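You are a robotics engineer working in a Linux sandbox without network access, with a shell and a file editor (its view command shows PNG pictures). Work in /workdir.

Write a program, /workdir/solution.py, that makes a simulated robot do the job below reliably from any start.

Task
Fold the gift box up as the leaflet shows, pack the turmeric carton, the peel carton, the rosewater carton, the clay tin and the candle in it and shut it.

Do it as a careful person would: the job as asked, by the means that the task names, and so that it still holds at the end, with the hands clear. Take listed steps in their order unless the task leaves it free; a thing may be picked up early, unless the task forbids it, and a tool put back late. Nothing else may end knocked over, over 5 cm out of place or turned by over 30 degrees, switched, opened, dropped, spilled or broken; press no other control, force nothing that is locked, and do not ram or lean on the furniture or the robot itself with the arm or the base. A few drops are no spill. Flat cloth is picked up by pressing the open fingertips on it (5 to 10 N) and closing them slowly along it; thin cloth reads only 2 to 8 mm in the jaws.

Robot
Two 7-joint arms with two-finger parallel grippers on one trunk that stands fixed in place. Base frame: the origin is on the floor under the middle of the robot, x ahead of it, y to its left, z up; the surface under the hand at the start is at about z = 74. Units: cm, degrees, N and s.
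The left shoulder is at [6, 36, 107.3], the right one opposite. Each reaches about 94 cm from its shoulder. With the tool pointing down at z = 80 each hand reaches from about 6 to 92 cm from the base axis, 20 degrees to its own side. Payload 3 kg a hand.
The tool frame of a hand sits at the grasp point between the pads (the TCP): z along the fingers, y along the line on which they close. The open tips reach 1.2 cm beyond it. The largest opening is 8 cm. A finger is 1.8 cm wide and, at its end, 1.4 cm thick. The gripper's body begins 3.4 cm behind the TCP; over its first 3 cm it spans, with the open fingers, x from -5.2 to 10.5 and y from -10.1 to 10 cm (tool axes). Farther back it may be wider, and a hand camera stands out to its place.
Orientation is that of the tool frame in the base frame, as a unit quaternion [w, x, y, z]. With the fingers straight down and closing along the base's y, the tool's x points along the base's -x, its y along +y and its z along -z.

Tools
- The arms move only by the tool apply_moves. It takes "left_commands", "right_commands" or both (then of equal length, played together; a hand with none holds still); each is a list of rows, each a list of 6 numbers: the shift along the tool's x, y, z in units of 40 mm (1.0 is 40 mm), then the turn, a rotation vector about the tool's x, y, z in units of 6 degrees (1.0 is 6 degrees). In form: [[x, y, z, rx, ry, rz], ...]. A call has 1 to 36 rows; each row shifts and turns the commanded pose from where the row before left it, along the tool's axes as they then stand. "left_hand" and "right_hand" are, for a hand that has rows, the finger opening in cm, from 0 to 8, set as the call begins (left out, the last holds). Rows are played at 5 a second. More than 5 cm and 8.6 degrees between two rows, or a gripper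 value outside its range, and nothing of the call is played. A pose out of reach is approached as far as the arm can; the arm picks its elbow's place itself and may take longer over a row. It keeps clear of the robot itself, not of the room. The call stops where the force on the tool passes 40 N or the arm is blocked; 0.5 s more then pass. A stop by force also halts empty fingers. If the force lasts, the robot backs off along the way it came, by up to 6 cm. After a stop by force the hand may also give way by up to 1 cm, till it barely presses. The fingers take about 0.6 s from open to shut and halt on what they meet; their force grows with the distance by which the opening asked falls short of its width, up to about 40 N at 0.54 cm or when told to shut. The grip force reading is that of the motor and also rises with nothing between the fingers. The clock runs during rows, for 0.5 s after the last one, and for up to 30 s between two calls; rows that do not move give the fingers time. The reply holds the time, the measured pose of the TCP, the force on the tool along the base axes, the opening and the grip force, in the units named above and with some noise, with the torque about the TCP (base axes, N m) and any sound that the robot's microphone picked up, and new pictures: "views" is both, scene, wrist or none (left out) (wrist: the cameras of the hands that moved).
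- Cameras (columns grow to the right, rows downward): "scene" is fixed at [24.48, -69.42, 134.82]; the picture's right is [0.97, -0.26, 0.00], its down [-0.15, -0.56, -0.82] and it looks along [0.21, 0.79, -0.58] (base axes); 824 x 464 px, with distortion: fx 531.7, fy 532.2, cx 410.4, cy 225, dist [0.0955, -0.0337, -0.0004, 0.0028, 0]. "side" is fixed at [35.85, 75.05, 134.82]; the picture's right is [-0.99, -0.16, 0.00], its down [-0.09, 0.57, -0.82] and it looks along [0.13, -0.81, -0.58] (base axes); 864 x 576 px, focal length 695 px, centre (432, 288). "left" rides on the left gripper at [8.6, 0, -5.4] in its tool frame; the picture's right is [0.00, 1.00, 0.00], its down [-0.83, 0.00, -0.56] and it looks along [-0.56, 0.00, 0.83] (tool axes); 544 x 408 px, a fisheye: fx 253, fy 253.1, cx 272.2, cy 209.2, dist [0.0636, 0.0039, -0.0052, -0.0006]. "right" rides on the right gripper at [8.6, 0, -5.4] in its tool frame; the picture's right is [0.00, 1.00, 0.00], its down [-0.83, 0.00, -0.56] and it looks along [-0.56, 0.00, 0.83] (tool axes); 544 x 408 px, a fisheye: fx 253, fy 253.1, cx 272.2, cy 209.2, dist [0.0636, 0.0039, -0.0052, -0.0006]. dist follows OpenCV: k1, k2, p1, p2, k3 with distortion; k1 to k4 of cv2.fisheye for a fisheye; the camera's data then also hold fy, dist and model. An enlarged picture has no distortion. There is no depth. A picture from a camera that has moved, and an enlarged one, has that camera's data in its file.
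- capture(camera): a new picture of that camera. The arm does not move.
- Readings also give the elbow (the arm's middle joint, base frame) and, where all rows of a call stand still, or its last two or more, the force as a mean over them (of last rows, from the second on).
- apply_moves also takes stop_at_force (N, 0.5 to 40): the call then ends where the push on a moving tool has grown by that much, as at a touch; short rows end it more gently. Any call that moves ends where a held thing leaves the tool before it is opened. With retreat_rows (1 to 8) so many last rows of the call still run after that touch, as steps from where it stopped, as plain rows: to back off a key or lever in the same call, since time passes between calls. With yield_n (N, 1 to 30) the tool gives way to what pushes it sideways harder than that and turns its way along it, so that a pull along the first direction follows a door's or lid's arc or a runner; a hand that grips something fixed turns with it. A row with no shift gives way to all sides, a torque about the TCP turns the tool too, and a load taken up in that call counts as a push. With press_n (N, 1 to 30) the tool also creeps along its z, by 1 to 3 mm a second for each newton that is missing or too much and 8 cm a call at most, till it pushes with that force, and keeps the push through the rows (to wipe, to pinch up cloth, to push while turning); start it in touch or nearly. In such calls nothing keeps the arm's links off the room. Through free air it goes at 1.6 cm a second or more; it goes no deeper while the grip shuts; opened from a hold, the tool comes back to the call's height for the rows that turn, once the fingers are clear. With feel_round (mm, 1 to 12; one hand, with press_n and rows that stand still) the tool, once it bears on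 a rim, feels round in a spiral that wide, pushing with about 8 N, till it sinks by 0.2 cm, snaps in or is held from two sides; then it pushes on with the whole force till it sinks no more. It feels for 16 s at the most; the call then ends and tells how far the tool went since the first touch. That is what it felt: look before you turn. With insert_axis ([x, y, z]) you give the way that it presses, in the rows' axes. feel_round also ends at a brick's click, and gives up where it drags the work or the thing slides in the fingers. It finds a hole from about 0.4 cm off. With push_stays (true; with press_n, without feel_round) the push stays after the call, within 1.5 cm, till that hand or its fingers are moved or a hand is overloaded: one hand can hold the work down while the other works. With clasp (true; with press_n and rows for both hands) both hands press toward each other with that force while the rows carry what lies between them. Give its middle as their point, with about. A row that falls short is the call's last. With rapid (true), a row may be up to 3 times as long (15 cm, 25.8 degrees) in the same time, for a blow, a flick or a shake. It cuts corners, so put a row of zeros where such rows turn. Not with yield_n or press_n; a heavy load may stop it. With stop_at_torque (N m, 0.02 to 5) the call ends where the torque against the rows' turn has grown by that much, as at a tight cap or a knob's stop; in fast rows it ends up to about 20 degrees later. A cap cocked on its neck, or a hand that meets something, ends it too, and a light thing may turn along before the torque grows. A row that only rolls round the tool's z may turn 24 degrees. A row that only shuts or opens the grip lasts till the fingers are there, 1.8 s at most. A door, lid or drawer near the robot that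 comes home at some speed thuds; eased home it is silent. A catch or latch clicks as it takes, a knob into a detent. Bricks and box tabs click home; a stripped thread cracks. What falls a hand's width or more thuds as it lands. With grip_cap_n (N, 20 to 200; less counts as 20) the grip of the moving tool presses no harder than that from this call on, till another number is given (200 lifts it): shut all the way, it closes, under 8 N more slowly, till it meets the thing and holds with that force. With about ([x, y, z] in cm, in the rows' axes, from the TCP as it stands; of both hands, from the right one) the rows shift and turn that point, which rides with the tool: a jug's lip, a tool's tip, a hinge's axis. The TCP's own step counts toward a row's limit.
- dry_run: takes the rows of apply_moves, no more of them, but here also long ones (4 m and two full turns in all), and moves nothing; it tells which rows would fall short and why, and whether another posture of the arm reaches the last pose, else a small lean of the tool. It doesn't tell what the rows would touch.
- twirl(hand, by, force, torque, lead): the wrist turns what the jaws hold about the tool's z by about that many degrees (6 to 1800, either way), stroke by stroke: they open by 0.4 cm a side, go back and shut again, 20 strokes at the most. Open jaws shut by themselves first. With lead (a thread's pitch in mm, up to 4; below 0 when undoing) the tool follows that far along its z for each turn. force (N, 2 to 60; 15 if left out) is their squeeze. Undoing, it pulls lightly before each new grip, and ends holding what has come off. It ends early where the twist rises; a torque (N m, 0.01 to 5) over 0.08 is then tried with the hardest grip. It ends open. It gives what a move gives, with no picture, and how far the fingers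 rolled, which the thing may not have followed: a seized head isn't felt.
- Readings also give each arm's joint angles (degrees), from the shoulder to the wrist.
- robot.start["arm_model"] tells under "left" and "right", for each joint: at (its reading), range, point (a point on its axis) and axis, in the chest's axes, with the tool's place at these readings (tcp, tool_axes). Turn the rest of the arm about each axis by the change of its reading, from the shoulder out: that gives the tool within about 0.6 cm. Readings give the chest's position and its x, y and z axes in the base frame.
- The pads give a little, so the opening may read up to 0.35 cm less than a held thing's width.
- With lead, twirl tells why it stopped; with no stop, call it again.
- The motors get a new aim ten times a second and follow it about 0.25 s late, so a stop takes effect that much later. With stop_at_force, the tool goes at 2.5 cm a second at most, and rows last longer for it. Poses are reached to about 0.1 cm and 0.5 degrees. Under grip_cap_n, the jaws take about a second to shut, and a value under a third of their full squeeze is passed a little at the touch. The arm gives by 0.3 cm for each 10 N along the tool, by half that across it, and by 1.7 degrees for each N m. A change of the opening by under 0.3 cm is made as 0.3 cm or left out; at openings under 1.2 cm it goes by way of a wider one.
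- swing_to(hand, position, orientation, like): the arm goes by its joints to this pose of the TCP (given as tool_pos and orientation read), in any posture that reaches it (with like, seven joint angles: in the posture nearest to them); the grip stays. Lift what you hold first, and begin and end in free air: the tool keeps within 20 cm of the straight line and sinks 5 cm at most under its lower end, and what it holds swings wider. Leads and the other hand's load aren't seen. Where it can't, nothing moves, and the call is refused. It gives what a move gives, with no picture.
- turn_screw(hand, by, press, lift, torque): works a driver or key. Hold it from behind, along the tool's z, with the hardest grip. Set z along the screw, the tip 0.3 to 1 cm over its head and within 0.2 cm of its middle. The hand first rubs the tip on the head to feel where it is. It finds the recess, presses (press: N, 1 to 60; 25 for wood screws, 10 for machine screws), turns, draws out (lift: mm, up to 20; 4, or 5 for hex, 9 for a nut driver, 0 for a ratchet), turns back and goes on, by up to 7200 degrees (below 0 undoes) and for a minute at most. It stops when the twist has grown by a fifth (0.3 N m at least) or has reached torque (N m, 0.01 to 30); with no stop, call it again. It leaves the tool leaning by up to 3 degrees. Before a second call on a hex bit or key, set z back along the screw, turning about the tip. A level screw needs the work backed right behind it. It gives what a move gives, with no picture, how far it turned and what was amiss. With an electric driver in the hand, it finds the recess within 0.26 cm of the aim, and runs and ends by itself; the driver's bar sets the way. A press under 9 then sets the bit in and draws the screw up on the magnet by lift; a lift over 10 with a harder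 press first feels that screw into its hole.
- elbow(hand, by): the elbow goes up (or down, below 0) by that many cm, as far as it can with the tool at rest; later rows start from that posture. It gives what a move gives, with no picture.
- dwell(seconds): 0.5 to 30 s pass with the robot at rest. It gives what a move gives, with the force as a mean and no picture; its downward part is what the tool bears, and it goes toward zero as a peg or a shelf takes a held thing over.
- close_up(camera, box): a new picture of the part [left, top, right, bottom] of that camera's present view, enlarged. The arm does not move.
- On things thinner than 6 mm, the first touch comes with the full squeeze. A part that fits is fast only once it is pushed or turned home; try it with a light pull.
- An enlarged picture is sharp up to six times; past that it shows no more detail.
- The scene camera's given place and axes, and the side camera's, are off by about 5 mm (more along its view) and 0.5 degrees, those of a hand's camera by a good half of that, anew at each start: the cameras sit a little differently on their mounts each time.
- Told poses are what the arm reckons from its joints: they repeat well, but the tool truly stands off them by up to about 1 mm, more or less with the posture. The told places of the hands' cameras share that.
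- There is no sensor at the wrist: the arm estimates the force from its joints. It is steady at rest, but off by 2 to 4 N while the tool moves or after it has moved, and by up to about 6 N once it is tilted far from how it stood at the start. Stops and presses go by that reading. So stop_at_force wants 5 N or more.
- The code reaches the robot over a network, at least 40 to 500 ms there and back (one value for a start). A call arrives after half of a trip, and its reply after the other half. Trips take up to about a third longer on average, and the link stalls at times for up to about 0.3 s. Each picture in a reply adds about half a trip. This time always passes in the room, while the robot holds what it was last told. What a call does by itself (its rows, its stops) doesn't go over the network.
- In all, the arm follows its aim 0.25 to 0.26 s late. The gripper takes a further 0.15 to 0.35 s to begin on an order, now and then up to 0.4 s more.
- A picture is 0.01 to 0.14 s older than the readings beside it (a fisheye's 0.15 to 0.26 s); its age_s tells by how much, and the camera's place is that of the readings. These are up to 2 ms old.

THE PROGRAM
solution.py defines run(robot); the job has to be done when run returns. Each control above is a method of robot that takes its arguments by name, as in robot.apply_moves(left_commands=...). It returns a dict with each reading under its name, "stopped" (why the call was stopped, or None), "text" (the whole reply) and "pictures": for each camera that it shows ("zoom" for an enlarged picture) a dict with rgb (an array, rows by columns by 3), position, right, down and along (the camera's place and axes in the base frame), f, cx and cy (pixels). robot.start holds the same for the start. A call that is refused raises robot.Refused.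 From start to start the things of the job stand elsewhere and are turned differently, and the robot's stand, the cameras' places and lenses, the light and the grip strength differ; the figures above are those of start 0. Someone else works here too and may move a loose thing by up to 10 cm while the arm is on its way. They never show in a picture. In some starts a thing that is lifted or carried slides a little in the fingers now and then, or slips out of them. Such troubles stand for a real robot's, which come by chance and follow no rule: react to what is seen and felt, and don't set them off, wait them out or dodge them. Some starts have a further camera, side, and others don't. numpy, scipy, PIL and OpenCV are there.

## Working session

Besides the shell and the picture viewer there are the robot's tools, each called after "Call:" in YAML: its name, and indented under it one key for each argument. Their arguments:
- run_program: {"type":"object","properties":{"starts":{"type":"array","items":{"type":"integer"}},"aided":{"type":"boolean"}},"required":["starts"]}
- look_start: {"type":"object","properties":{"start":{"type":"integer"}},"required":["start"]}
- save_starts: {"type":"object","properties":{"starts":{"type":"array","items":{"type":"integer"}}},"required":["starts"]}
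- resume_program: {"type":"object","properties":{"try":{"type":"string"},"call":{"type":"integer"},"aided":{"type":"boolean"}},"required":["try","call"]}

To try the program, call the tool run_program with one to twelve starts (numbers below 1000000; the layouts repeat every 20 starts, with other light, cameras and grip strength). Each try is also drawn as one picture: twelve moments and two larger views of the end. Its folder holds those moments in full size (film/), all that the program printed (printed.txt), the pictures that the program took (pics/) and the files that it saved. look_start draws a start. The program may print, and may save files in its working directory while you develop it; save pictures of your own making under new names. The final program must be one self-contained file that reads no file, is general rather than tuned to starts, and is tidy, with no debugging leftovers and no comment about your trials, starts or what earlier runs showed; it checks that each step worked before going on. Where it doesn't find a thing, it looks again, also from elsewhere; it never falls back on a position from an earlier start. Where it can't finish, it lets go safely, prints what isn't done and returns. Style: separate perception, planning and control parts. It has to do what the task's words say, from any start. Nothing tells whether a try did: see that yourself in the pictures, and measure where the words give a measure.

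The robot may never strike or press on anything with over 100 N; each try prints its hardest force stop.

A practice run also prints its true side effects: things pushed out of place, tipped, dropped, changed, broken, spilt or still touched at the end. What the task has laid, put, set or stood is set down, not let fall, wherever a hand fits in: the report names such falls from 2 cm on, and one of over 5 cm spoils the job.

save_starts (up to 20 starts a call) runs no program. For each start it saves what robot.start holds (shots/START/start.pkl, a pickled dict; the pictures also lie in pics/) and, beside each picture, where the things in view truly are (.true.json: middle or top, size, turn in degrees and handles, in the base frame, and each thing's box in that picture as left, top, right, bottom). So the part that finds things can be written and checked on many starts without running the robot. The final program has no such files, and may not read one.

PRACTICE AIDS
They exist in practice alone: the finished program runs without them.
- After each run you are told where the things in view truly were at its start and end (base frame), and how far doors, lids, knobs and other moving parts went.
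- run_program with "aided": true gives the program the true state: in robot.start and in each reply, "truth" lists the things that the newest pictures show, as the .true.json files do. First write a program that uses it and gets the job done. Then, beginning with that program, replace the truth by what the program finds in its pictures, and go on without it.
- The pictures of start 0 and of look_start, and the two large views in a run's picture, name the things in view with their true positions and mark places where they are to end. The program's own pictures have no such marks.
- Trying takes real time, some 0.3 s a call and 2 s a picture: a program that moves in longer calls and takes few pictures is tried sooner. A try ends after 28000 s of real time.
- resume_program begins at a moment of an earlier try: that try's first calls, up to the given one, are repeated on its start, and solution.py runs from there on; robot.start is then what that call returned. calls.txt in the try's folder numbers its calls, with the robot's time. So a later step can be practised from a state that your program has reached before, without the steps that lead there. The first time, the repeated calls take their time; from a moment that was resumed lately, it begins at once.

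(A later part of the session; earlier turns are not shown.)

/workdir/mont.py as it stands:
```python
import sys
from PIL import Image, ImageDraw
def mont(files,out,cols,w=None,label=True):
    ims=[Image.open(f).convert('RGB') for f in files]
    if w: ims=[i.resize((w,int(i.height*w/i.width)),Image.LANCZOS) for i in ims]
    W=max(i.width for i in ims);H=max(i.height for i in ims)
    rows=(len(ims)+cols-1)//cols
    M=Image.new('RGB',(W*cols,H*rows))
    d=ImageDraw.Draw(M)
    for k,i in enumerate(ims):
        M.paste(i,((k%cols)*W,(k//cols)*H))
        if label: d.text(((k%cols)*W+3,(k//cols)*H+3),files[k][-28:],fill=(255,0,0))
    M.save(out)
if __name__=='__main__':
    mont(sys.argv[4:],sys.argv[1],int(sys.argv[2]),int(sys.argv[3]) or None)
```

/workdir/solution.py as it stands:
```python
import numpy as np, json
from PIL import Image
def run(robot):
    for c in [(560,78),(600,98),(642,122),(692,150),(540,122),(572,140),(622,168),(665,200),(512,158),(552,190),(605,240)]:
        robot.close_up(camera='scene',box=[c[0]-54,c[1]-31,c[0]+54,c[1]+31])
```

Call:
run_program:
  starts: [16]
  aided: true

```text
start 16: the program ran to its end; ended at 4 s after 11 calls; force stops 0; side effects: none; picture: runs/004_start16/film.png
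truly, at the start (base frame, cm): gift box middle [41.1, 9.4, 74.1], turned -102.0 degrees; turmeric carton middle [49.4, 37.4, 74.9], turned 19.0 degrees; gift box inside top [41.2, 9.4, 74.3], turned -102.0 degrees; peel carton middle [65.0, 25.5, 74.9], turned 26.0 degrees; rosewater carton middle [33.4, 36.3, 74.9], turned 172.0 degrees; clay tin middle [42.1, -9.8, 74.8], turned -178.0 degrees; candle middle [63.1, -18.9, 74.8], turned -71.0 degrees; gift box right side middle [39.0, -1.0, 74.1], turned to -0.0 degrees (shut 90.0, open 0.0); gift box right back ear middle [48.5, -2.9, 74.1], turned to 0.0 degrees (shut 90.0, open 0.0); gift box right front ear middle [29.2, 1.1, 74.1], turned to -0.0 degrees (shut 90.0, open 0.0); gift box back wall middle [50.7, 7.4, 74.1], turned to -0.0 degrees (shut 90.0, open 0.0); gift box right lid wing middle [58.2, -3.8, 74.1], turned to 0.0 degrees (shut 90.0, open 0.0); gift box front wall middle [31.5, 11.4, 74.1], turned to -0.0 degrees (shut 90.0, open 0.0); gift box left side middle [43.2, 19.8, 74.1], turned to -0.0 degrees (shut 90.0, open 0.0); gift box wall top middle [28.8, 11.9, 74.1], turned to -0.0 degrees (shut 90.0, open 0.0); gift box left front ear middle [33.4, 21.7, 74.1], turned to -0.0 degrees (shut 90.0, open 0.0)
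truly, at the end (base frame, cm): gift box middle [41.1, 9.4, 74.1], turned -102.0 degrees; turmeric carton middle [49.4, 37.4, 74.9], turned 19.0 degrees; gift box inside top [41.2, 9.4, 74.3], turned -102.0 degrees; peel carton middle [65.0, 25.5, 74.9], turned 26.0 degrees; rosewater carton middle [33.4, 36.3, 74.9], turned 172.0 degrees; clay tin middle [42.1, -9.8, 74.8], turned -178.0 degrees; candle middle [63.1, -18.9, 74.8], turned -71.0 degrees; gift box right side middle [39.0, -1.0, 74.1], turned to -0.0 degrees (shut 90.0, open 0.0); gift box right back ear middle [48.5, -2.9, 74.1], turned to 0.0 degrees (shut 90.0, open 0.0); gift box right front ear middle [29.2, 1.1, 74.1], turned to -0.0 degrees (shut 90.0, open 0.0); gift box back wall middle [50.7, 7.4, 74.1], turned to -0.0 degrees (shut 90.0, open 0.0); gift box right lid wing middle [58.2, -3.8, 74.1], turned to 0.0 degrees (shut 90.0, open 0.0); gift box front wall middle [31.5, 11.4, 74.1], turned to -0.0 degrees (shut 90.0, open 0.0); gift box left side middle [43.2, 19.8, 74.1], turned to -0.0 degrees (shut 90.0, open 0.0); gift box wall top middle [28.8, 11.9, 74.1], turned to -0.0 degrees (shut 90.0, open 0.0); gift box left front ear middle [33.4, 21.7, 74.1], turned to -0.0 degrees (shut 90.0, open 0.0)
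truly, parts that move: gift box right side turns from 90 (shut) to 0 (open) degrees: -0 at the start, -0 to -0 on the way, -0 at the end; gift box right back ear turns from 90 (shut) to 0 (open) degrees: 0 at the start, 0 to 0 on the way, 0 at the end; gift box right front ear turns from 90 (shut) to 0 (open) degrees: -0 at the start, -0 to -0 on the way, -0 at the end; gift box back wall turns from 90 (shut) to 0 (open) degrees: -0 at the start, -0 to -0 on the way, -0 at the end; gift box right lid wing turns from 90 (shut) to 0 (open) degrees: 0 at the start, 0 to 0 on the way, 0 at the end; gift box front wall turns from 90 (shut) to 0 (open) degrees: -0 at the start, -0 to -0 on the way, -0 at the end; gift box left side turns from 90 (shut) to 0 (open) degrees: -0 at the start, -0 to -0 on the way, -0 at the end; gift box wall top turns from 90 (shut) to 0 (open) degrees: -0 at the start, -0 to -0 on the way, -0 at the end
```

```bash
cd /workdir; python3 mont.py v/m1.png 3 660 runs/004_start16/pics/*zoom.png
```

```text
(no output)
```

View /workdir/v/m1.png

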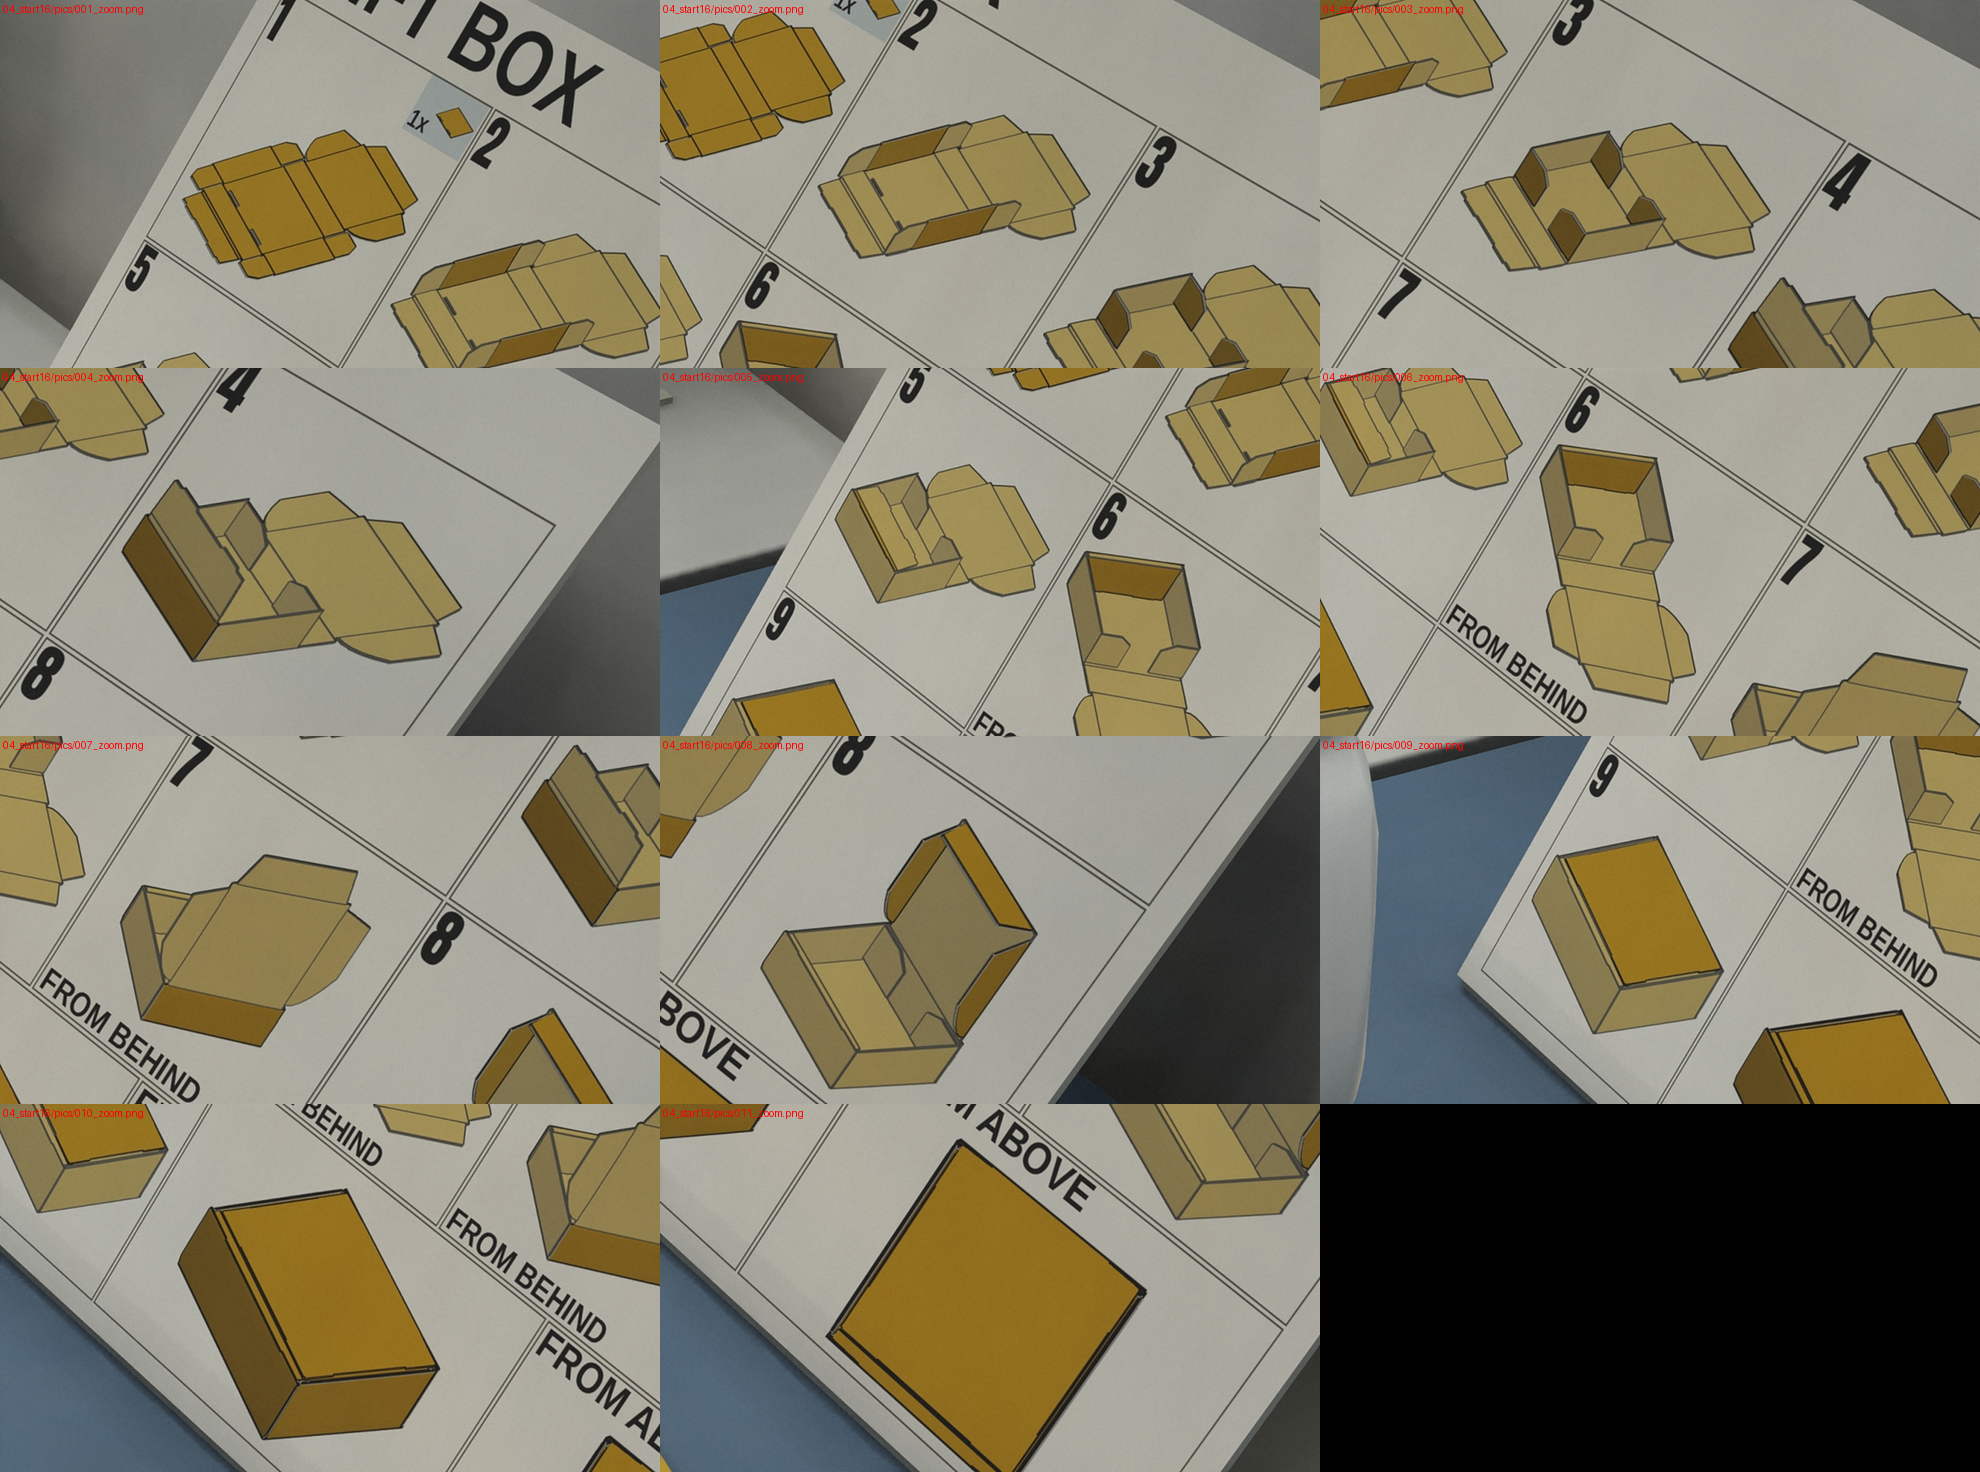

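```bash
cd /workdir; pip list 2>/dev/null | head -40; which gcc g++ cc; python3 - <<'E'
import json,glob,numpy as np,collections
acc=collections.defaultdict(list)
for s in range(20):
    T={}
    for f in glob.glob(f'shots/{s}/pics/*.true.json'):
        for t in json.load(open(f))['things']: T[t['name']]=t
    b=T['gift box']; c=np.array(b['centre'][:2])
    # refine yaw from far pivots
    a=np.radians(b['yaw']+90)
    ax=[np.array(t['centre'][:2])-c for n,t in T.items() if n in('gift box lid','gift box lid flap','gift box back wall')]
    if ax:
        d=sum(ax); a=np.arctan2(d[1],d[0])
    u=np.array([np.cos(a),np.sin(a)]);v=np.array([-u[1],u[0]])
    for n,t in T.items():
        if 'moves' in t:
            for k in ('pivot','centre'):
                d=np.array(t[k][:2])-c; acc[n,k].append([d@u,d@v])
            if 'handles' in t:
                d=np.array(t['handles'][0][:2])-c; acc[n,'h'].append([d@u,d@v])
    print(s,np.round(c,1),round(np.degrees(a),1),[(n[:4],np.round([(np.array(t['centre'][:2])-c)@u,(np.array(t['centre'][:2])-c)@v],1).tolist()) for n,t in T.items() if n.split()[-1] in('carton','tin','candle')])
for k in sorted(acc): print(k,len(acc[k]),np.round(np.mean(acc[k],0),2),np.round(np.std(acc[k],0),2))
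E
```

```text
0 [40.2 -0.8] 18.2 [('turm', [12.8, 19.9]), ('peel', [6.5, 28.4]), ('rose', [30.4, 16.3]), ('clay', [-18.0, -19.2]), ('cand', [-8.9, -21.1])]
1 [37.3  1. ] -16.2 [('turm', [3.1, 21.9]), ('peel', [-11.2, 23.2]), ('rose', [3.2, 31.8]), ('clay', [7.4, -21.7]), ('cand', [24.8, -20.5])]
2 [51.6 -3.4] -168.0 [('turm', [16.8, -17.0]), ('peel', [13.5, -26.3]), ('rose', [-2.4, -31.0]), ('clay', [15.1, 17.8]), ('cand', [3.2, 18.8])]
3 [45.1 -0.8] -6.0 [('turm', [4.9, 16.6]), ('peel', [-6.8, 24.3]), ('rose', [2.8, 23.4]), ('clay', [1.0, -23.4]), ('cand', [13.2, -19.8])]
4 [41.  -0.3] -12.5 [('turm', [10.6, 18.5]), ('peel', [2.5, 27.5]), ('rose', [-4.2, 18.9]), ('clay', [19.6, -16.9]), ('cand', [-4.8, -19.5])]
5 [45.4 -1.7] 7.6 [('turm', [8.7, 24.6]), ('peel', [-7.2, 27.1]), ('rose', [-13.1, 19.9]), ('clay', [1.6, -19.2]), ('cand', [13.5, -22.6])]
6 [43.6 -4.9] -20.3 [('turm', [-21.4, 15.0]), ('peel', [15.2, 17.4]), ('rose', [-13.0, 27.9]), ('clay', [14.6, -19.3]), ('cand', [19.0, -27.5])]
7 [ 43.2 -10.7] -4.9 [('turm', [0.3, 20.7]), ('peel', [-3.1, 32.6]), ('rose', [-13.9, 19.9]), ('clay', [9.7, -28.1]), ('cand', [-0.9, -28.6])]
8 [55.3 -5.7] 168.3 [('turm', [31.2, -22.9]), ('peel', [18.1, -27.1]), ('rose', [7.8, -20.3]), ('clay', [2.3, 24.1]), ('cand', [13.1, 18.1])]
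9 [44.7 -3.8] -11.8 [('turm', [-19.0, 30.4]), ('peel', [2.6, 36.3]), ('rose', [15.7, 19.9]), ('clay', [-11.9, -18.2]), ('cand', [-5.7, -26.6])]
10 [44.2 -1.8] -15.8 [('turm', [-11.4, 31.2]), ('peel', [-5.4, 22.6]), ('rose', [-18.5, 21.4]), ('clay', [-9.1, -18.7]), ('cand', [3.3, -18.9])]
11 [46.8  5.5] 6.0 [('turm', [7.5, 34.4]), ('peel', [4.3, 18.7]), ('rose', [18.4, 19.1]), ('clay', [-19.7, -15.6]), ('cand', [2.3, -24.1])]
12 [42.3 -9.1] -0.2 [('turm', [-10.5, 33.3]), ('peel', [-8.0, 18.9]), ('rose', [9.3, 25.8]), ('clay', [4.2, -21.2]), ('cand', [-9.5, -29.5])]
13 [40.2 -2.3] 12.2 [('turm', [0.6, 20.8]), ('peel', [35.4, 20.5]), ('rose', [14.0, 23.8]), ('clay', [1.5, -20.7]), ('cand', [13.9, -27.6])]
14 [39.2 -3.4] -14.1 [('turm', [20.2, 23.9]), ('peel', [-0.3, 21.5]), ('rose', [-6.5, 28.9]), ('clay', [-4.1, -21.8]), ('cand', [11.2, -22.2])]
15 [54.1  1. ] 168.8 [('turm', [29.1, -21.5]), ('peel', [-0.1, -25.5]), ('rose', [17.8, -17.4]), ('clay', [16.8, 35.4]), ('cand', [-9.1, 23.2])]
16 [41.1  9.4] -11.8 [('turm', [2.4, 29.1]), ('peel', [20.1, 20.6]), ('rose', [-13.0, 24.8]), ('clay', [4.9, -18.6]), ('cand', [27.3, -23.2])]
17 [43.4  4.7] -34.5 [('turm', [-21.4, 0.4]), ('peel', [-23.7, 14.4]), ('rose', [1.7, 23.6]), ('clay', [12.6, -16.9]), ('cand', [30.5, -16.1])]
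18 [47.5  2.9] -34.4 [('turm', [-18.8, 23.5]), ('peel', [4.5, 21.0]), ('rose', [-27.2, 11.2]), ('clay', [23.5, -23.1]), ('cand', [4.6, -35.5])]
19 [38.5 -4.2] 17.3 [('turm', [26.2, 19.4]), ('peel', [9.1, 19.2]), ('rose', [-4.5, 19.5]), ('clay', [-0.1, -20.6]), ('cand', [23.7, -23.3])]
('gift box back wall', 'centre') 15 [ 9.81 -0.01] [0.04 0.02]
('gift box back wall', 'pivot') 15 [ 7.41 -0.  ] [0.03 0.03]
('gift box front wall', 'centre') 4 [-9.79 -0.  ] [0.02 0.01]
('gift box front wall', 'pivot') 4 [-7.4   0.02] [0.04 0.06]
('gift box left back ear', 'centre') 19 [ 9.76 10.55] [0.05 0.05]
('gift box left back ear', 'h') 19 [11.82  9.57] [0.04 0.04]
('gift box left back ear', 'pivot') 19 [ 7.06 10.63] [0.04 0.04]
('gift box left front ear', 'centre') 12 [-10.    10.54] [0.04 0.04]
('gift box left front ear', 'h') 12 [-12.27   9.57] [0.04 0.04]
('gift box left front ear', 'pivot') 12 [-7.06 10.62] [0.04 0.05]
('gift box left lid wing', 'centre') 14 [19.42  9.52] [0.04 0.06]
('gift box left lid wing', 'h') 14 [20.53 10.9 ] [0.04 0.05]
('gift box left lid wing', 'pivot') 14 [19.13  7.71] [0.04 0.06]
('gift box left side', 'centre') 16 [-0.02 10.56] [0.04 0.05]
('gift box left side', 'pivot') 16 [-0.01  8.15] [0.04 0.04]
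('gift box lid', 'centre') 15 [1.911e+01 1.000e-02] [0.05 0.02]
('gift box lid', 'pivot') 15 [ 1.22e+01 -1.00e-02] [0.04 0.03]
('gift box lid flap', 'centre') 11 [27.94 -0.  ] [0.03 0.02]
('gift box lid flap', 'h') 11 [2.919e+01 2.000e-02] [0.03 0.03]
('gift box lid flap', 'pivot') 11 [ 2.598e+01 -1.000e-02] [0.03 0.03]
('gift box right back ear', 'centre') 20 [  9.76 -10.56] [0.04 0.05]
('gift box right back ear', 'h') 20 [ 11.81 -10.12] [0.05 0.04]
('gift box right back ear', 'pivot') 20 [  7.06 -10.63] [0.04 0.05]
('gift box right front ear', 'centre') 7 [ -9.99 -10.55] [0.07 0.02]
('gift box right front ear', 'h') 7 [-12.28 -10.15] [0.04 0.04]
('gift box right front ear', 'pivot') 7 [ -7.06 -10.63] [0.05 0.04]
('gift box right lid wing', 'centre') 18 [19.42 -9.51] [0.04 0.05]
('gift box right lid wing', 'h') 18 [ 20.52 -10.9 ] [0.05 0.06]
('gift box right lid wing', 'pivot') 18 [19.14 -7.69] [0.05 0.05]
('gift box right side', 'centre') 16 [ -0.   -10.58] [0.06 0.04]
('gift box right side', 'pivot') 16 [-0.   -8.16] [0.05 0.05]
('gift box wall top', 'centre') 1 [-12.55  -0.06] [0. 0.]
('gift box wall top', 'pivot') 1 [-12.26   0.  ] [0. 0.]which: no gcc in (/usr/local/sbin:/usr/local/bin:/usr/sbin:/usr/bin:/sbin:/bin)
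which: no g++ in (/usr/local/sbin:/usr/local/bin:/usr/sbin:/usr/bin:/sbin:/bin)
which: no cc in (/usr/local/sbin:/usr/local/bin:/usr/sbin:/usr/bin:/sbin:/bin)
```

```bash
cd /workdir; cat > rect0.py <<'E'
import json,numpy as np,cv2
c=json.load(open('runs/002_start16/pics/002_zoom.json')); im=cv2.imread('runs/002_start16/pics/002_zoom.png')
print(c)
a=np.radians(-11.8); u=np.array([np.cos(a),np.sin(a),0]); v=np.array([-u[1],u[0],0]); o=np.array([41.1,9.4,74.3])
S=34
U,V=np.meshgrid(np.arange(-21,33,1/S),np.arange(16,-16,-1/S))
P=o+U[...,None]*u+V[...,None]*v-np.array(c['position'])
x=P@c['right']/(P@c['along'])*c['f']+c['cx']; y=P@c['down']/(P@c['along'])*c['f']+c['cy']
R=cv2.remap(im,x.astype('f'),y.astype('f'),cv2.INTER_CUBIC)
for k in range(-20,33,2):
    cv2.line(R,(int((k+21)*S),0),(int((k+21)*S),R.shape[0]),(255,255,255) if k%10 else (0,0,255),1); cv2.putText(R,str(k),(int((k+21)*S),12),0,.4,(0,0,0))
for k in range(-14,16,2):
    cv2.line(R,(0,int((16-k)*S)),(R.shape[1],int((16-k)*S)),(255,255,255) if k%10 else (0,0,255),1); cv2.putText(R,str(k),(0,int((16-k)*S)),0,.4,(0,0,0))
cv2.imwrite('v/rect.png',R)
E
python3 rect0.py
```

```text
{'position': [16.12, -56.22, 145.02], 'right': [0.9019, -0.4318, 0.0], 'down': [-0.2665, -0.5567, -0.7868], 'along': [0.3398, 0.7097, -0.6172], 'f': 1529.5, 'cx': 413.8, 'cy': 36.1, 'age_s': 0.025}
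```

View /workdir/v/rect.png

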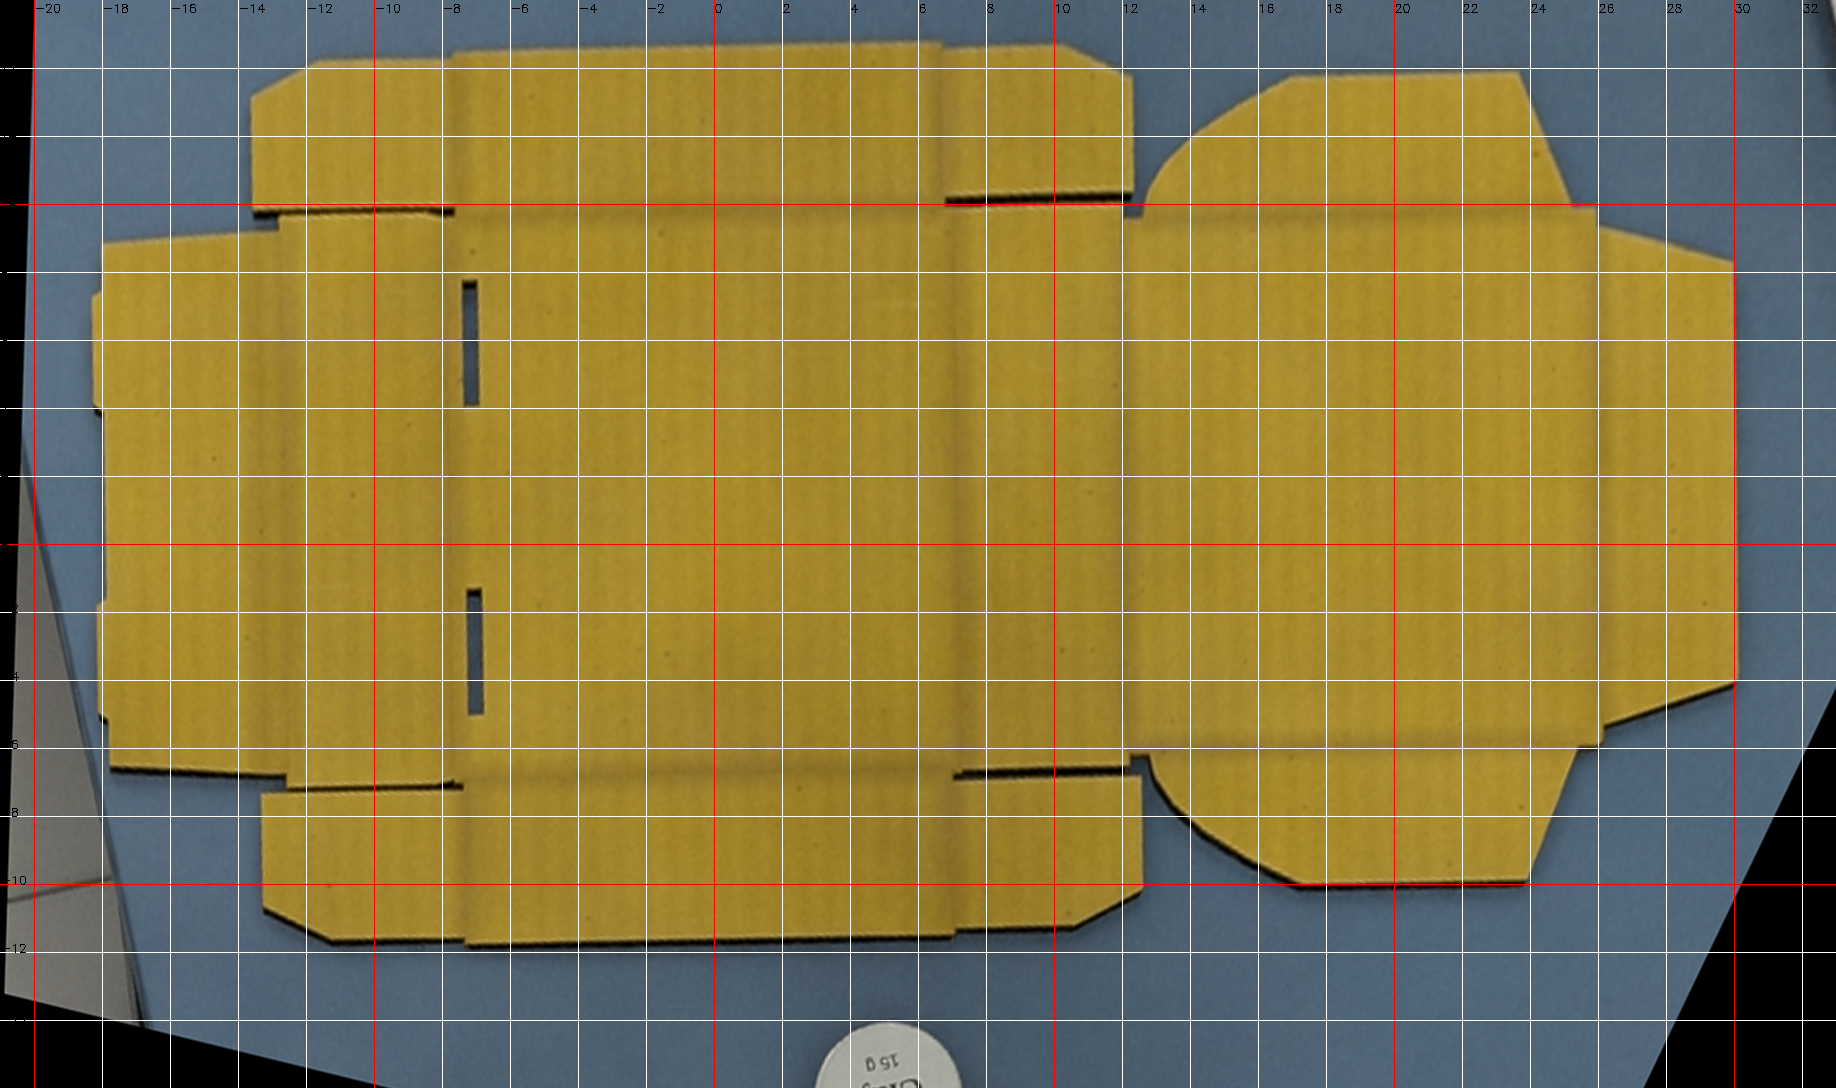

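```bash
mkdir -p /workdir/dev; cd /workdir; cat > dev/lib.py <<'E'
import numpy as np, math
from scipy.spatial.transform import Rotation as Rot
np.set_printoptions(precision=2,suppress=True,linewidth=200)
def unit(v):
    v=np.asarray(v,float); return v/np.linalg.norm(v)
def rot(axis,deg): return Rot.from_rotvec(unit(axis)*math.radians(deg)).as_matrix()
def q2R(q): return Rot.from_quat([q[1],q[2],q[3],q[0]]).as_matrix()
def R2q(R):
    x,y,z,w=Rot.from_matrix(R).as_quat(); return [w,x,y,z]
def frame(z,x):
    z=unit(z); x=np.asarray(x,float); x=unit(x-z*(x@z)); return np.column_stack([x,np.cross(z,x),z])
DOWN=np.array([0,0,-1.])
class Rig:
    def __init__(s,robot):
        s.r=robot; s.last=robot.start; s.truth={}
        s.cmd={h:s.pose(h) for h in('left','right')}
        s.note(robot.start); s.n=0
    def note(s,r):
        if 'left_tool_pos' in r: s.last=r
        for t in r.get('truth',[]) or []: s.truth[t['name'].replace('gift box ','')]=t
        s.fresh=[t['name'].replace('gift box ','') for t in r.get('truth',[]) or []]
        return r
    def pose(s,h): return np.array(s.last[h+'_tool_pos'],float),q2R(s.last[h+'_orientation'])
    def force(s,h): return np.array(s.last[h+'_wrist_force'],float)
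    def sync(s,*hs):
        for h in hs or('left','right'): s.cmd[h]=s.pose(h)
    def go(s,left=None,right=None,step=3.0,turn=7.0,lo=None,ro=None,hold=0,**kw):
        """left/right: lists of (p,R) waypoints, equal length"""
        paths={h:w for h,w in(('left',left),('right',right)) if w is not None}
        if lo is not None and 'left' not in paths: paths['left']=[s.cmd['left']]*max([len(w) for w in paths.values()]+[1])
        if ro is not None and 'right' not in paths: paths['right']=[s.cmd['right']]*max([len(w) for w in paths.values()]+[1])
        n=max(len(w) for w in paths.values())
        paths={h:list(w)+[w[-1]]*(n-len(w)) for h,w in paths.items()}
        cur={h:s.cmd[h] for h in paths}; seq={h:[] for h in paths}
        for k in range(n):
            m=1
            for h in paths:
                p,R=paths[h][k]; p0,R0=cur[h]
                m=max(m,math.ceil(np.linalg.norm(p-p0)/step-1e-6),math.ceil(math.degrees(Rot.from_matrix(R0.T@R).magnitude())/turn-1e-6))
            for h in paths:
                p,R=paths[h][k]; p0,R0=cur[h]; rv=Rot.from_matrix(R0.T@R).as_rotvec()
                for i in range(1,m+1): seq[h].append((p0+(p-p0)*i/m,R0@Rot.from_rotvec(rv*i/m).as_matrix()))
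                cur[h]=(p,R)
        for h in paths: seq[h]+=[cur[h]]*hold
        N=len(next(iter(seq.values())))
        for a in range(0,N,36):
            args=dict(kw)
            for h in paths:
                rows=[];p0,R0=s.cmd[h]
                for p,R in seq[h][a:a+36]:
                    rows.append([float(x) for x in list(R0.T@(p-p0)/4)+list(np.degrees(Rot.from_matrix(R0.T@R).as_rotvec())/6)]); p0,R0=p,R
                args[h+'_commands']=rows; s.cmd[h]=(p0,R0)
            if a==0:
                if lo is not None: args['left_hand']=lo
                if ro is not None: args['right_hand']=ro
            if a+36<N: args.pop('views',None)
            r=s.note(s.r.apply_moves(**args)); s.n+=1
            if r['stopped']:
                print('  STOP',r['stopped']); s.sync(*paths); break
        return r
    def swing(s,h,p,R,**kw):
        r=s.note(s.r.swing_to(hand=h,position=[float(x) for x in p],orientation=[float(x) for x in R2q(R)],**kw)); s.cmd[h]=(np.array(p,float),R); s.n+=1
        if r['stopped']: print('  STOP swing',r['stopped']); s.sync(h)
        return r
    def cap(s,c): s.n+=1; return s.note(s.r.capture(camera=c))['pictures'][c]
    def zoom(s,c,P,half):
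        cam=s.r.start['pictures'][c] if c in s.r.start.get('pictures',{}) else s.cap(c)
        d=np.array(P)-cam['position']; z=d@cam['along']
        x=cam['cx']+cam['f']*(d@cam['right'])/z; y=cam['cy']+cam['f']*(d@cam['down'])/z; w=cam['f']*half/z
        H,W=cam['rgb'].shape[:2]; hh=w*H/W
        s.n+=1
        return s.note(s.r.close_up(camera=c,box=[int(max(0,x-w)),int(max(0,y-hh)),int(min(W,x+w)),int(min(H,y+hh))]))
class Box:
    def __init__(s,c,deg):
        s.o=np.array([c[0],c[1],74.0]); s.deg=deg; s.R=rot([0,0,1],deg)
    def P(s,*p): return s.o+s.R@np.array(p if len(p)==3 else p[0],float)
    def inv(s,p): return s.R.T@(np.array(p)-s.o)
    def tip(s,p,z=(0,0,-1),x=(0,1,0),off=(0,0,1.2)):
        """pose with the tool point `off` at box point p"""
        R=s.R@frame(z,x); return s.P(p)-R@np.array(off,float),R
def true_box(g):
    t=g.truth['gift box']; c=np.array(t['centre'][:2]); deg=t['yaw']+90
    return Box(c,deg)
def rep(g,B,tag,hands=('left','right')):
    out=f"[{g.n} {g.last['time_s']:.0f}s] {tag}:"
    for h in hands:
        p,R=g.pose(h); out+=f" {h[0].upper()} tip{B.inv(p+R[:,2]*1.2)} err{B.R.T@(p-g.cmd[h][0])} F{B.R.T@g.force(h)} o{g.last[h+'_opening']}"
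    print(out)
    ab=lambda n:''.join(w[0] for w in n.split()) if ' ' in n else n
    s=' '.join(f"{ab(n)}={g.truth[n]['now']:.0f}" for n in sorted(g.fresh) if 'now' in g.truth[n] and abs(g.truth[n]['now'])>0.4)
    if 'gift box' in g.fresh: t=g.truth['gift box']; s+=f" | box {B.inv(t['centre'])} yaw{t['yaw']+90-B.deg:.0f} tilt{t['tilt']}"
    snd=[l for l in g.last['text'].split('\n') if not l.startswith(('time_s','left_','right_','chest'))]
    print('      ',s,snd if snd else '')
E
cat > dev/e1.py <<'E'
def run(robot):
    g=Rig(robot); B=true_box(g)
    rep(g,B,'start')
    zl=(0,-math.sin(math.radians(15)),-math.cos(math.radians(15)))
    g.go(left=[B.tip((0,10,16),zl,(0,1,0))],right=[B.tip((0,-16,16),x=(0,-1,0))],lo=0,ro=0)
    rep(g,B,'above'); print(g.last['text'])
    g.go(left=[B.tip((0,4,1.2),zl,(0,1,0))],right=[B.tip((0,-14.6,1.0),x=(0,-1,0))],hold=2)
    rep(g,B,'low')
    g.zoom('scene',B.P(0,-14,2),7); g.zoom('side',B.P(0,-14,2),7)
    g.go(right=[B.tip((0,-14.6,-0.5),x=(0,-1,0))],step=0.15,stop_at_force=6)
    rep(g,B,'touch')
    g.go(right=[g.cmd['right']],hold=2); rep(g,B,'zero rows')
    g.go(right=[g.cmd['right']],hold=2); rep(g,B,'zero rows')
    g.go(left=[g.cmd['left']],hold=9,press_n=8,push_stays=True)
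    rep(g,B,'press'); print(g.last['text'])
    g.sync('left')
    p,R=g.cmd['right']; z0=B.inv(p+R[:,2]*1.2)[2]+0.12
    g.go(right=[B.tip((0,-14.6,z0),x=(0,-1,0))],hold=2); rep(g,B,'lifted')
    for v in(-14.1,-13.9,-13.8,-13.7):
        g.go(right=[B.tip((0,v,z0),x=(0,-1,0))],hold=2,step=.2); rep(g,B,f'v {v}')
    g.zoom('scene',B.P(0,-14,2),7)
    for a in(5,10,20,30,45,60,75,90):
        r=4.85-0.2; ar=math.radians(a)
        g.go(right=[B.tip((0,-8.15-0.9-r*math.cos(ar),z0+r*math.sin(ar)*0.9),x=(0,-1,0))],hold=2,step=.2); rep(g,B,f'a {a}')
    g.cap('scene'); rep(g,B,'pic')
    p,R=g.cmd['right']
    g.go(right=[(p+B.R@np.array([0,-5,0]),R)],step=1,hold=2); rep(g,B,'release')
    g.note(robot.dwell(seconds=5));rep(g,B,'5s')
    g.cap('scene'); rep(g,B,'pic')
E
cat > mk.sh <<'E'
#!/bin/bash
cd /workdir; cat dev/lib.py "$@" > solution.py; python3 -m py_compile solution.py
E
chmod +x mk.sh; ./mk.sh dev/e1.py
```

```text
(no output)
```

Call:
run_program:
  starts: [3]
  aided: true

```text
start 3: the program ran to its end; ended at 45 s after 26 calls; force stops 0; side effects: kit box is still touched; picture: runs/005_start3/film.png
truly, at the start (base frame, cm): gift box middle [45.1, -0.8, 74.1], turned -96.0 degrees; turmeric carton middle [51.7, 15.2, 74.9], turned -16.0 degrees; gift box inside top [45.3, -0.8, 74.3], turned -96.0 degrees; peel carton middle [40.9, 24.1, 74.9], turned 159.0 degrees; rosewater carton middle [50.3, 22.2, 74.9], turned 11.0 degrees; clay tin middle [43.6, -24.2, 74.8], turned 99.0 degrees; candle middle [56.2, -21.9, 74.8], turned -135.0 degrees; gift box left side middle [46.2, 9.8, 74.1], turned to -0.0 degrees (shut 90.0, open 0.0); gift box left front ear middle [36.3, 10.7, 74.1], turned to -0.0 degrees (shut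 90.0, open 0.0); gift box left back ear middle [55.9, 8.8, 74.1], turned to 0.0 degrees (shut 90.0, open 0.0); gift box right back ear middle [53.8, -12.2, 74.1], turned to 0.0 degrees (shut 90.0, open 0.0); gift box right side middle [44.1, -11.3, 74.1], turned to -0.0 degrees (shut 90.0, open 0.0); gift box right lid wing middle [63.5, -12.2, 74.1], turned to 0.0 degrees (shut 90.0, open 0.0); gift box right front ear middle [34.2, -10.3, 74.1], turned to -0.0 degrees (shut 90.0, open 0.0); gift box left lid wing middle [65.4, 6.8, 74.1], turned to 0.0 degrees (shut 90.0, open 0.0); gift box front wall middle [35.4, 0.2, 74.1], turned to -0.0 degrees (shut 90.0, open 0.0)
truly, at the end (base frame, cm): gift box middle [45.2, -0.8, 74.1], turned -96.0 degrees; turmeric carton middle [51.7, 15.2, 74.9], turned -16.0 degrees; gift box inside top [45.4, -0.9, 74.3], turned -96.0 degrees; peel carton middle [40.9, 24.1, 74.9], turned 159.0 degrees; rosewater carton middle [50.3, 22.2, 74.9], turned 11.0 degrees; clay tin middle [43.6, -24.2, 74.8], turned 99.0 degrees; candle middle [56.2, -21.9, 74.8], turned -135.0 degrees; gift box right side middle [44.2, -11.4, 74.2], turned to 1.3 degrees (shut 90.0, open 0.0); gift box left side middle [46.3, 9.7, 74.2], turned to 0.0 degrees (shut 90.0, open 0.0); gift box front wall middle [35.4, 0.1, 74.2], turned to 0.0 degrees (shut 90.0, open 0.0); gift box back wall middle [55.0, -1.8, 74.1], turned to 0.0 degrees (shut 90.0, open 0.0); gift box right front ear middle [34.2, -10.3, 74.2], turned to 0.0 degrees (shut 90.0, open 0.0); gift box right back ear middle [53.9, -12.3, 74.2], turned to 0.0 degrees (shut 90.0, open 0.0); gift box left back ear middle [56.0, 8.7, 74.2], turned to 0.0 degrees (shut 90.0, open 0.0);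 gift box left front ear middle [36.3, 10.7, 74.2], turned to 0.0 degrees (shut 90.0, open 0.0); gift box wall top middle [32.7, 0.4, 74.2], turned to -0.0 degrees (shut 90.0, open 0.0)
truly, parts that move: gift box left side turns from 90 (shut) to 0 (open) degrees: -0 at the start, -0 to -0 on the way, 0 at the end; gift box left front ear turns from 90 (shut) to 0 (open) degrees: -0 at the start, -0 to -0 on the way, 0 at the end; gift box left back ear turns from 90 (shut) to 0 (open) degrees: 0 at the start, 0 to 0 on the way, 0 at the end; gift box right back ear turns from 90 (shut) to 0 (open) degrees: 0 at the start, 0 to 0 on the way, 0 at the end; gift box right side turns from 90 (shut) to 0 (open) degrees: -0 at the start, -0 to 1.8 on the way, 1.3 at the end; gift box right lid wing turns from 90 (shut) to 0 (open) degrees: 0 at the start, 0 to 0 on the way, 0 at the end; gift box right front ear turns from 90 (shut) to 0 (open) degrees: -0 at the start, -0 to -0 on the way, 0 at the end; gift box left lid wing turns from 90 (shut) to 0 (open) degrees: 0 at the start, 0 to 0 on the way, 0 at the end
-0.01 -0.05 -0.01] F[ 2.58 -2.54  0.8 ] o0.0
       rs=1 | box [0.1  0.01 0.1 ] yaw0 tilt0 ["right joints allow a turn about the tool's z of: [80.0, -200.0]"]
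[18 28s] a 30: L tip[-0.    3.76  0.53] err[0.01 0.02 0.  ] F[-0.4   2.87  7.6 ] o0.0 R tip[ -0.06 -13.09   2.28] err[-0.06 -0.01  0.02] F[0.62 0.77 1.4 ] o0.0
       rs=1 | box [0.1  0.01 0.1 ] yaw0 tilt0 ["right joints allow a turn about the tool's z of: [80.0, -200.0]"]
[19 30s] a 45: L tip[-0.    3.75  0.53] err[0.01 0.01 0.  ] F[-0.49  2.76  7.6 ] o0.0 R tip[  0.01 -12.35   3.09] err[ 0.01 -0.01 -0.04] F[ 0.65 -1.44  0.  ] o0.0
       rs=1 | box [0.1  0.01 0.1 ] yaw0 tilt0 ["right joints allow a turn about the tool's z of: [80.0, -200.0]"]
[20 32s] a 60: L tip[-0.    3.75  0.53] err[0.01 0.01 0.  ] F[-0.48  2.66  7.5 ] o0.0 R tip[ -0.02 -11.37   3.78] err[-0.02  0.   -0.01] F[ 1.4  -0.86  0.3 ] o0.0
       rs=1 | box [0.1  0.01 0.1 ] yaw0 tilt0 ["right joints allow a turn about the tool's z of: [70.0, -200.0]"]
[21 34s] a 75: L tip[-0.    3.75  0.53] err[0.01 0.01 0.  ] F[-0.47  2.56  7.5 ] o0.0 R tip[ -0.04 -10.27   4.2 ] err[-0.04 -0.02 -0.01] F[ 0.39 -1.77  0.9 ] o0.0
       rs=1 | box [0.1  0.01 0.1 ] yaw0 tilt0 ["right joints allow a turn about the tool's z of: [60.0, -200.0]"]
[22 37s] a 90: L tip[-0.    3.74  0.53] err[0.01 0.   0.  ] F[-0.46  2.47  7.5 ] o0.0 R tip[-0.06 -9.05  4.35] err[-0.06  0.   -0.  ] F[0.77 0.28 1.  ] o0.0
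       rs=1 | box [0.1  0.01 0.1 ] yaw0 tilt0 ["right joints allow a turn about the tool's z of: [30.0, -200.0]"]
[23 37s] pic: L tip[-0.    3.74  0.53] err[0.01 0.   0.  ] F[-0.46  2.47  7.5 ] o0.0 R tip[-0.06 -9.05  4.35] err[-0.06  0.   -0.  ] F[0.77 0.28 1.  ] o0.0
       rs=1 | box [0.1  0.01 0.1 ] yaw0 tilt0 ["right joints allow a turn about the tool's z of: [30.0, -200.0]"]
[24 39s] release: L tip[-0.    3.74  0.53] err[0.01 0.   0.  ] F[-0.36  2.48  7.6 ] o0.0 R tip[ -0.   -14.05   4.29] err[-0.    0.   -0.06] F[2.14 0.73 0.8 ] o0.0
       rs=1 | box [0.1  0.01 0.1 ] yaw0 tilt0 ["right joints allow a turn about the tool's z of: [150.0, -200.0]"]
[24 45s] 5s: L tip[-0.    3.73  0.53] err[ 0.01 -0.01  0.  ] F[-0.44  2.27  7.5 ] o0.0 R tip[ -0.   -14.04   4.29] err[-0.    0.01 -0.06] F[2.24 0.74 0.9 ] o0.0
       rs=1 | box [0.1  0.01 0.1 ] yaw0 tilt0 
[25 45s] pic: L tip[-0.    3.73  0.53] err[ 0.01 -0.01  0.  ] F[-0.44  2.27  7.5 ] o0.0 R tip[ -0.   -14.04   4.29] err[-0.    0.01 -0.06] F[2.24 0.74 0.9 ] o0.0
       rs=1 | box [0.1  0.01 0.1 ] yaw0 tilt0
```

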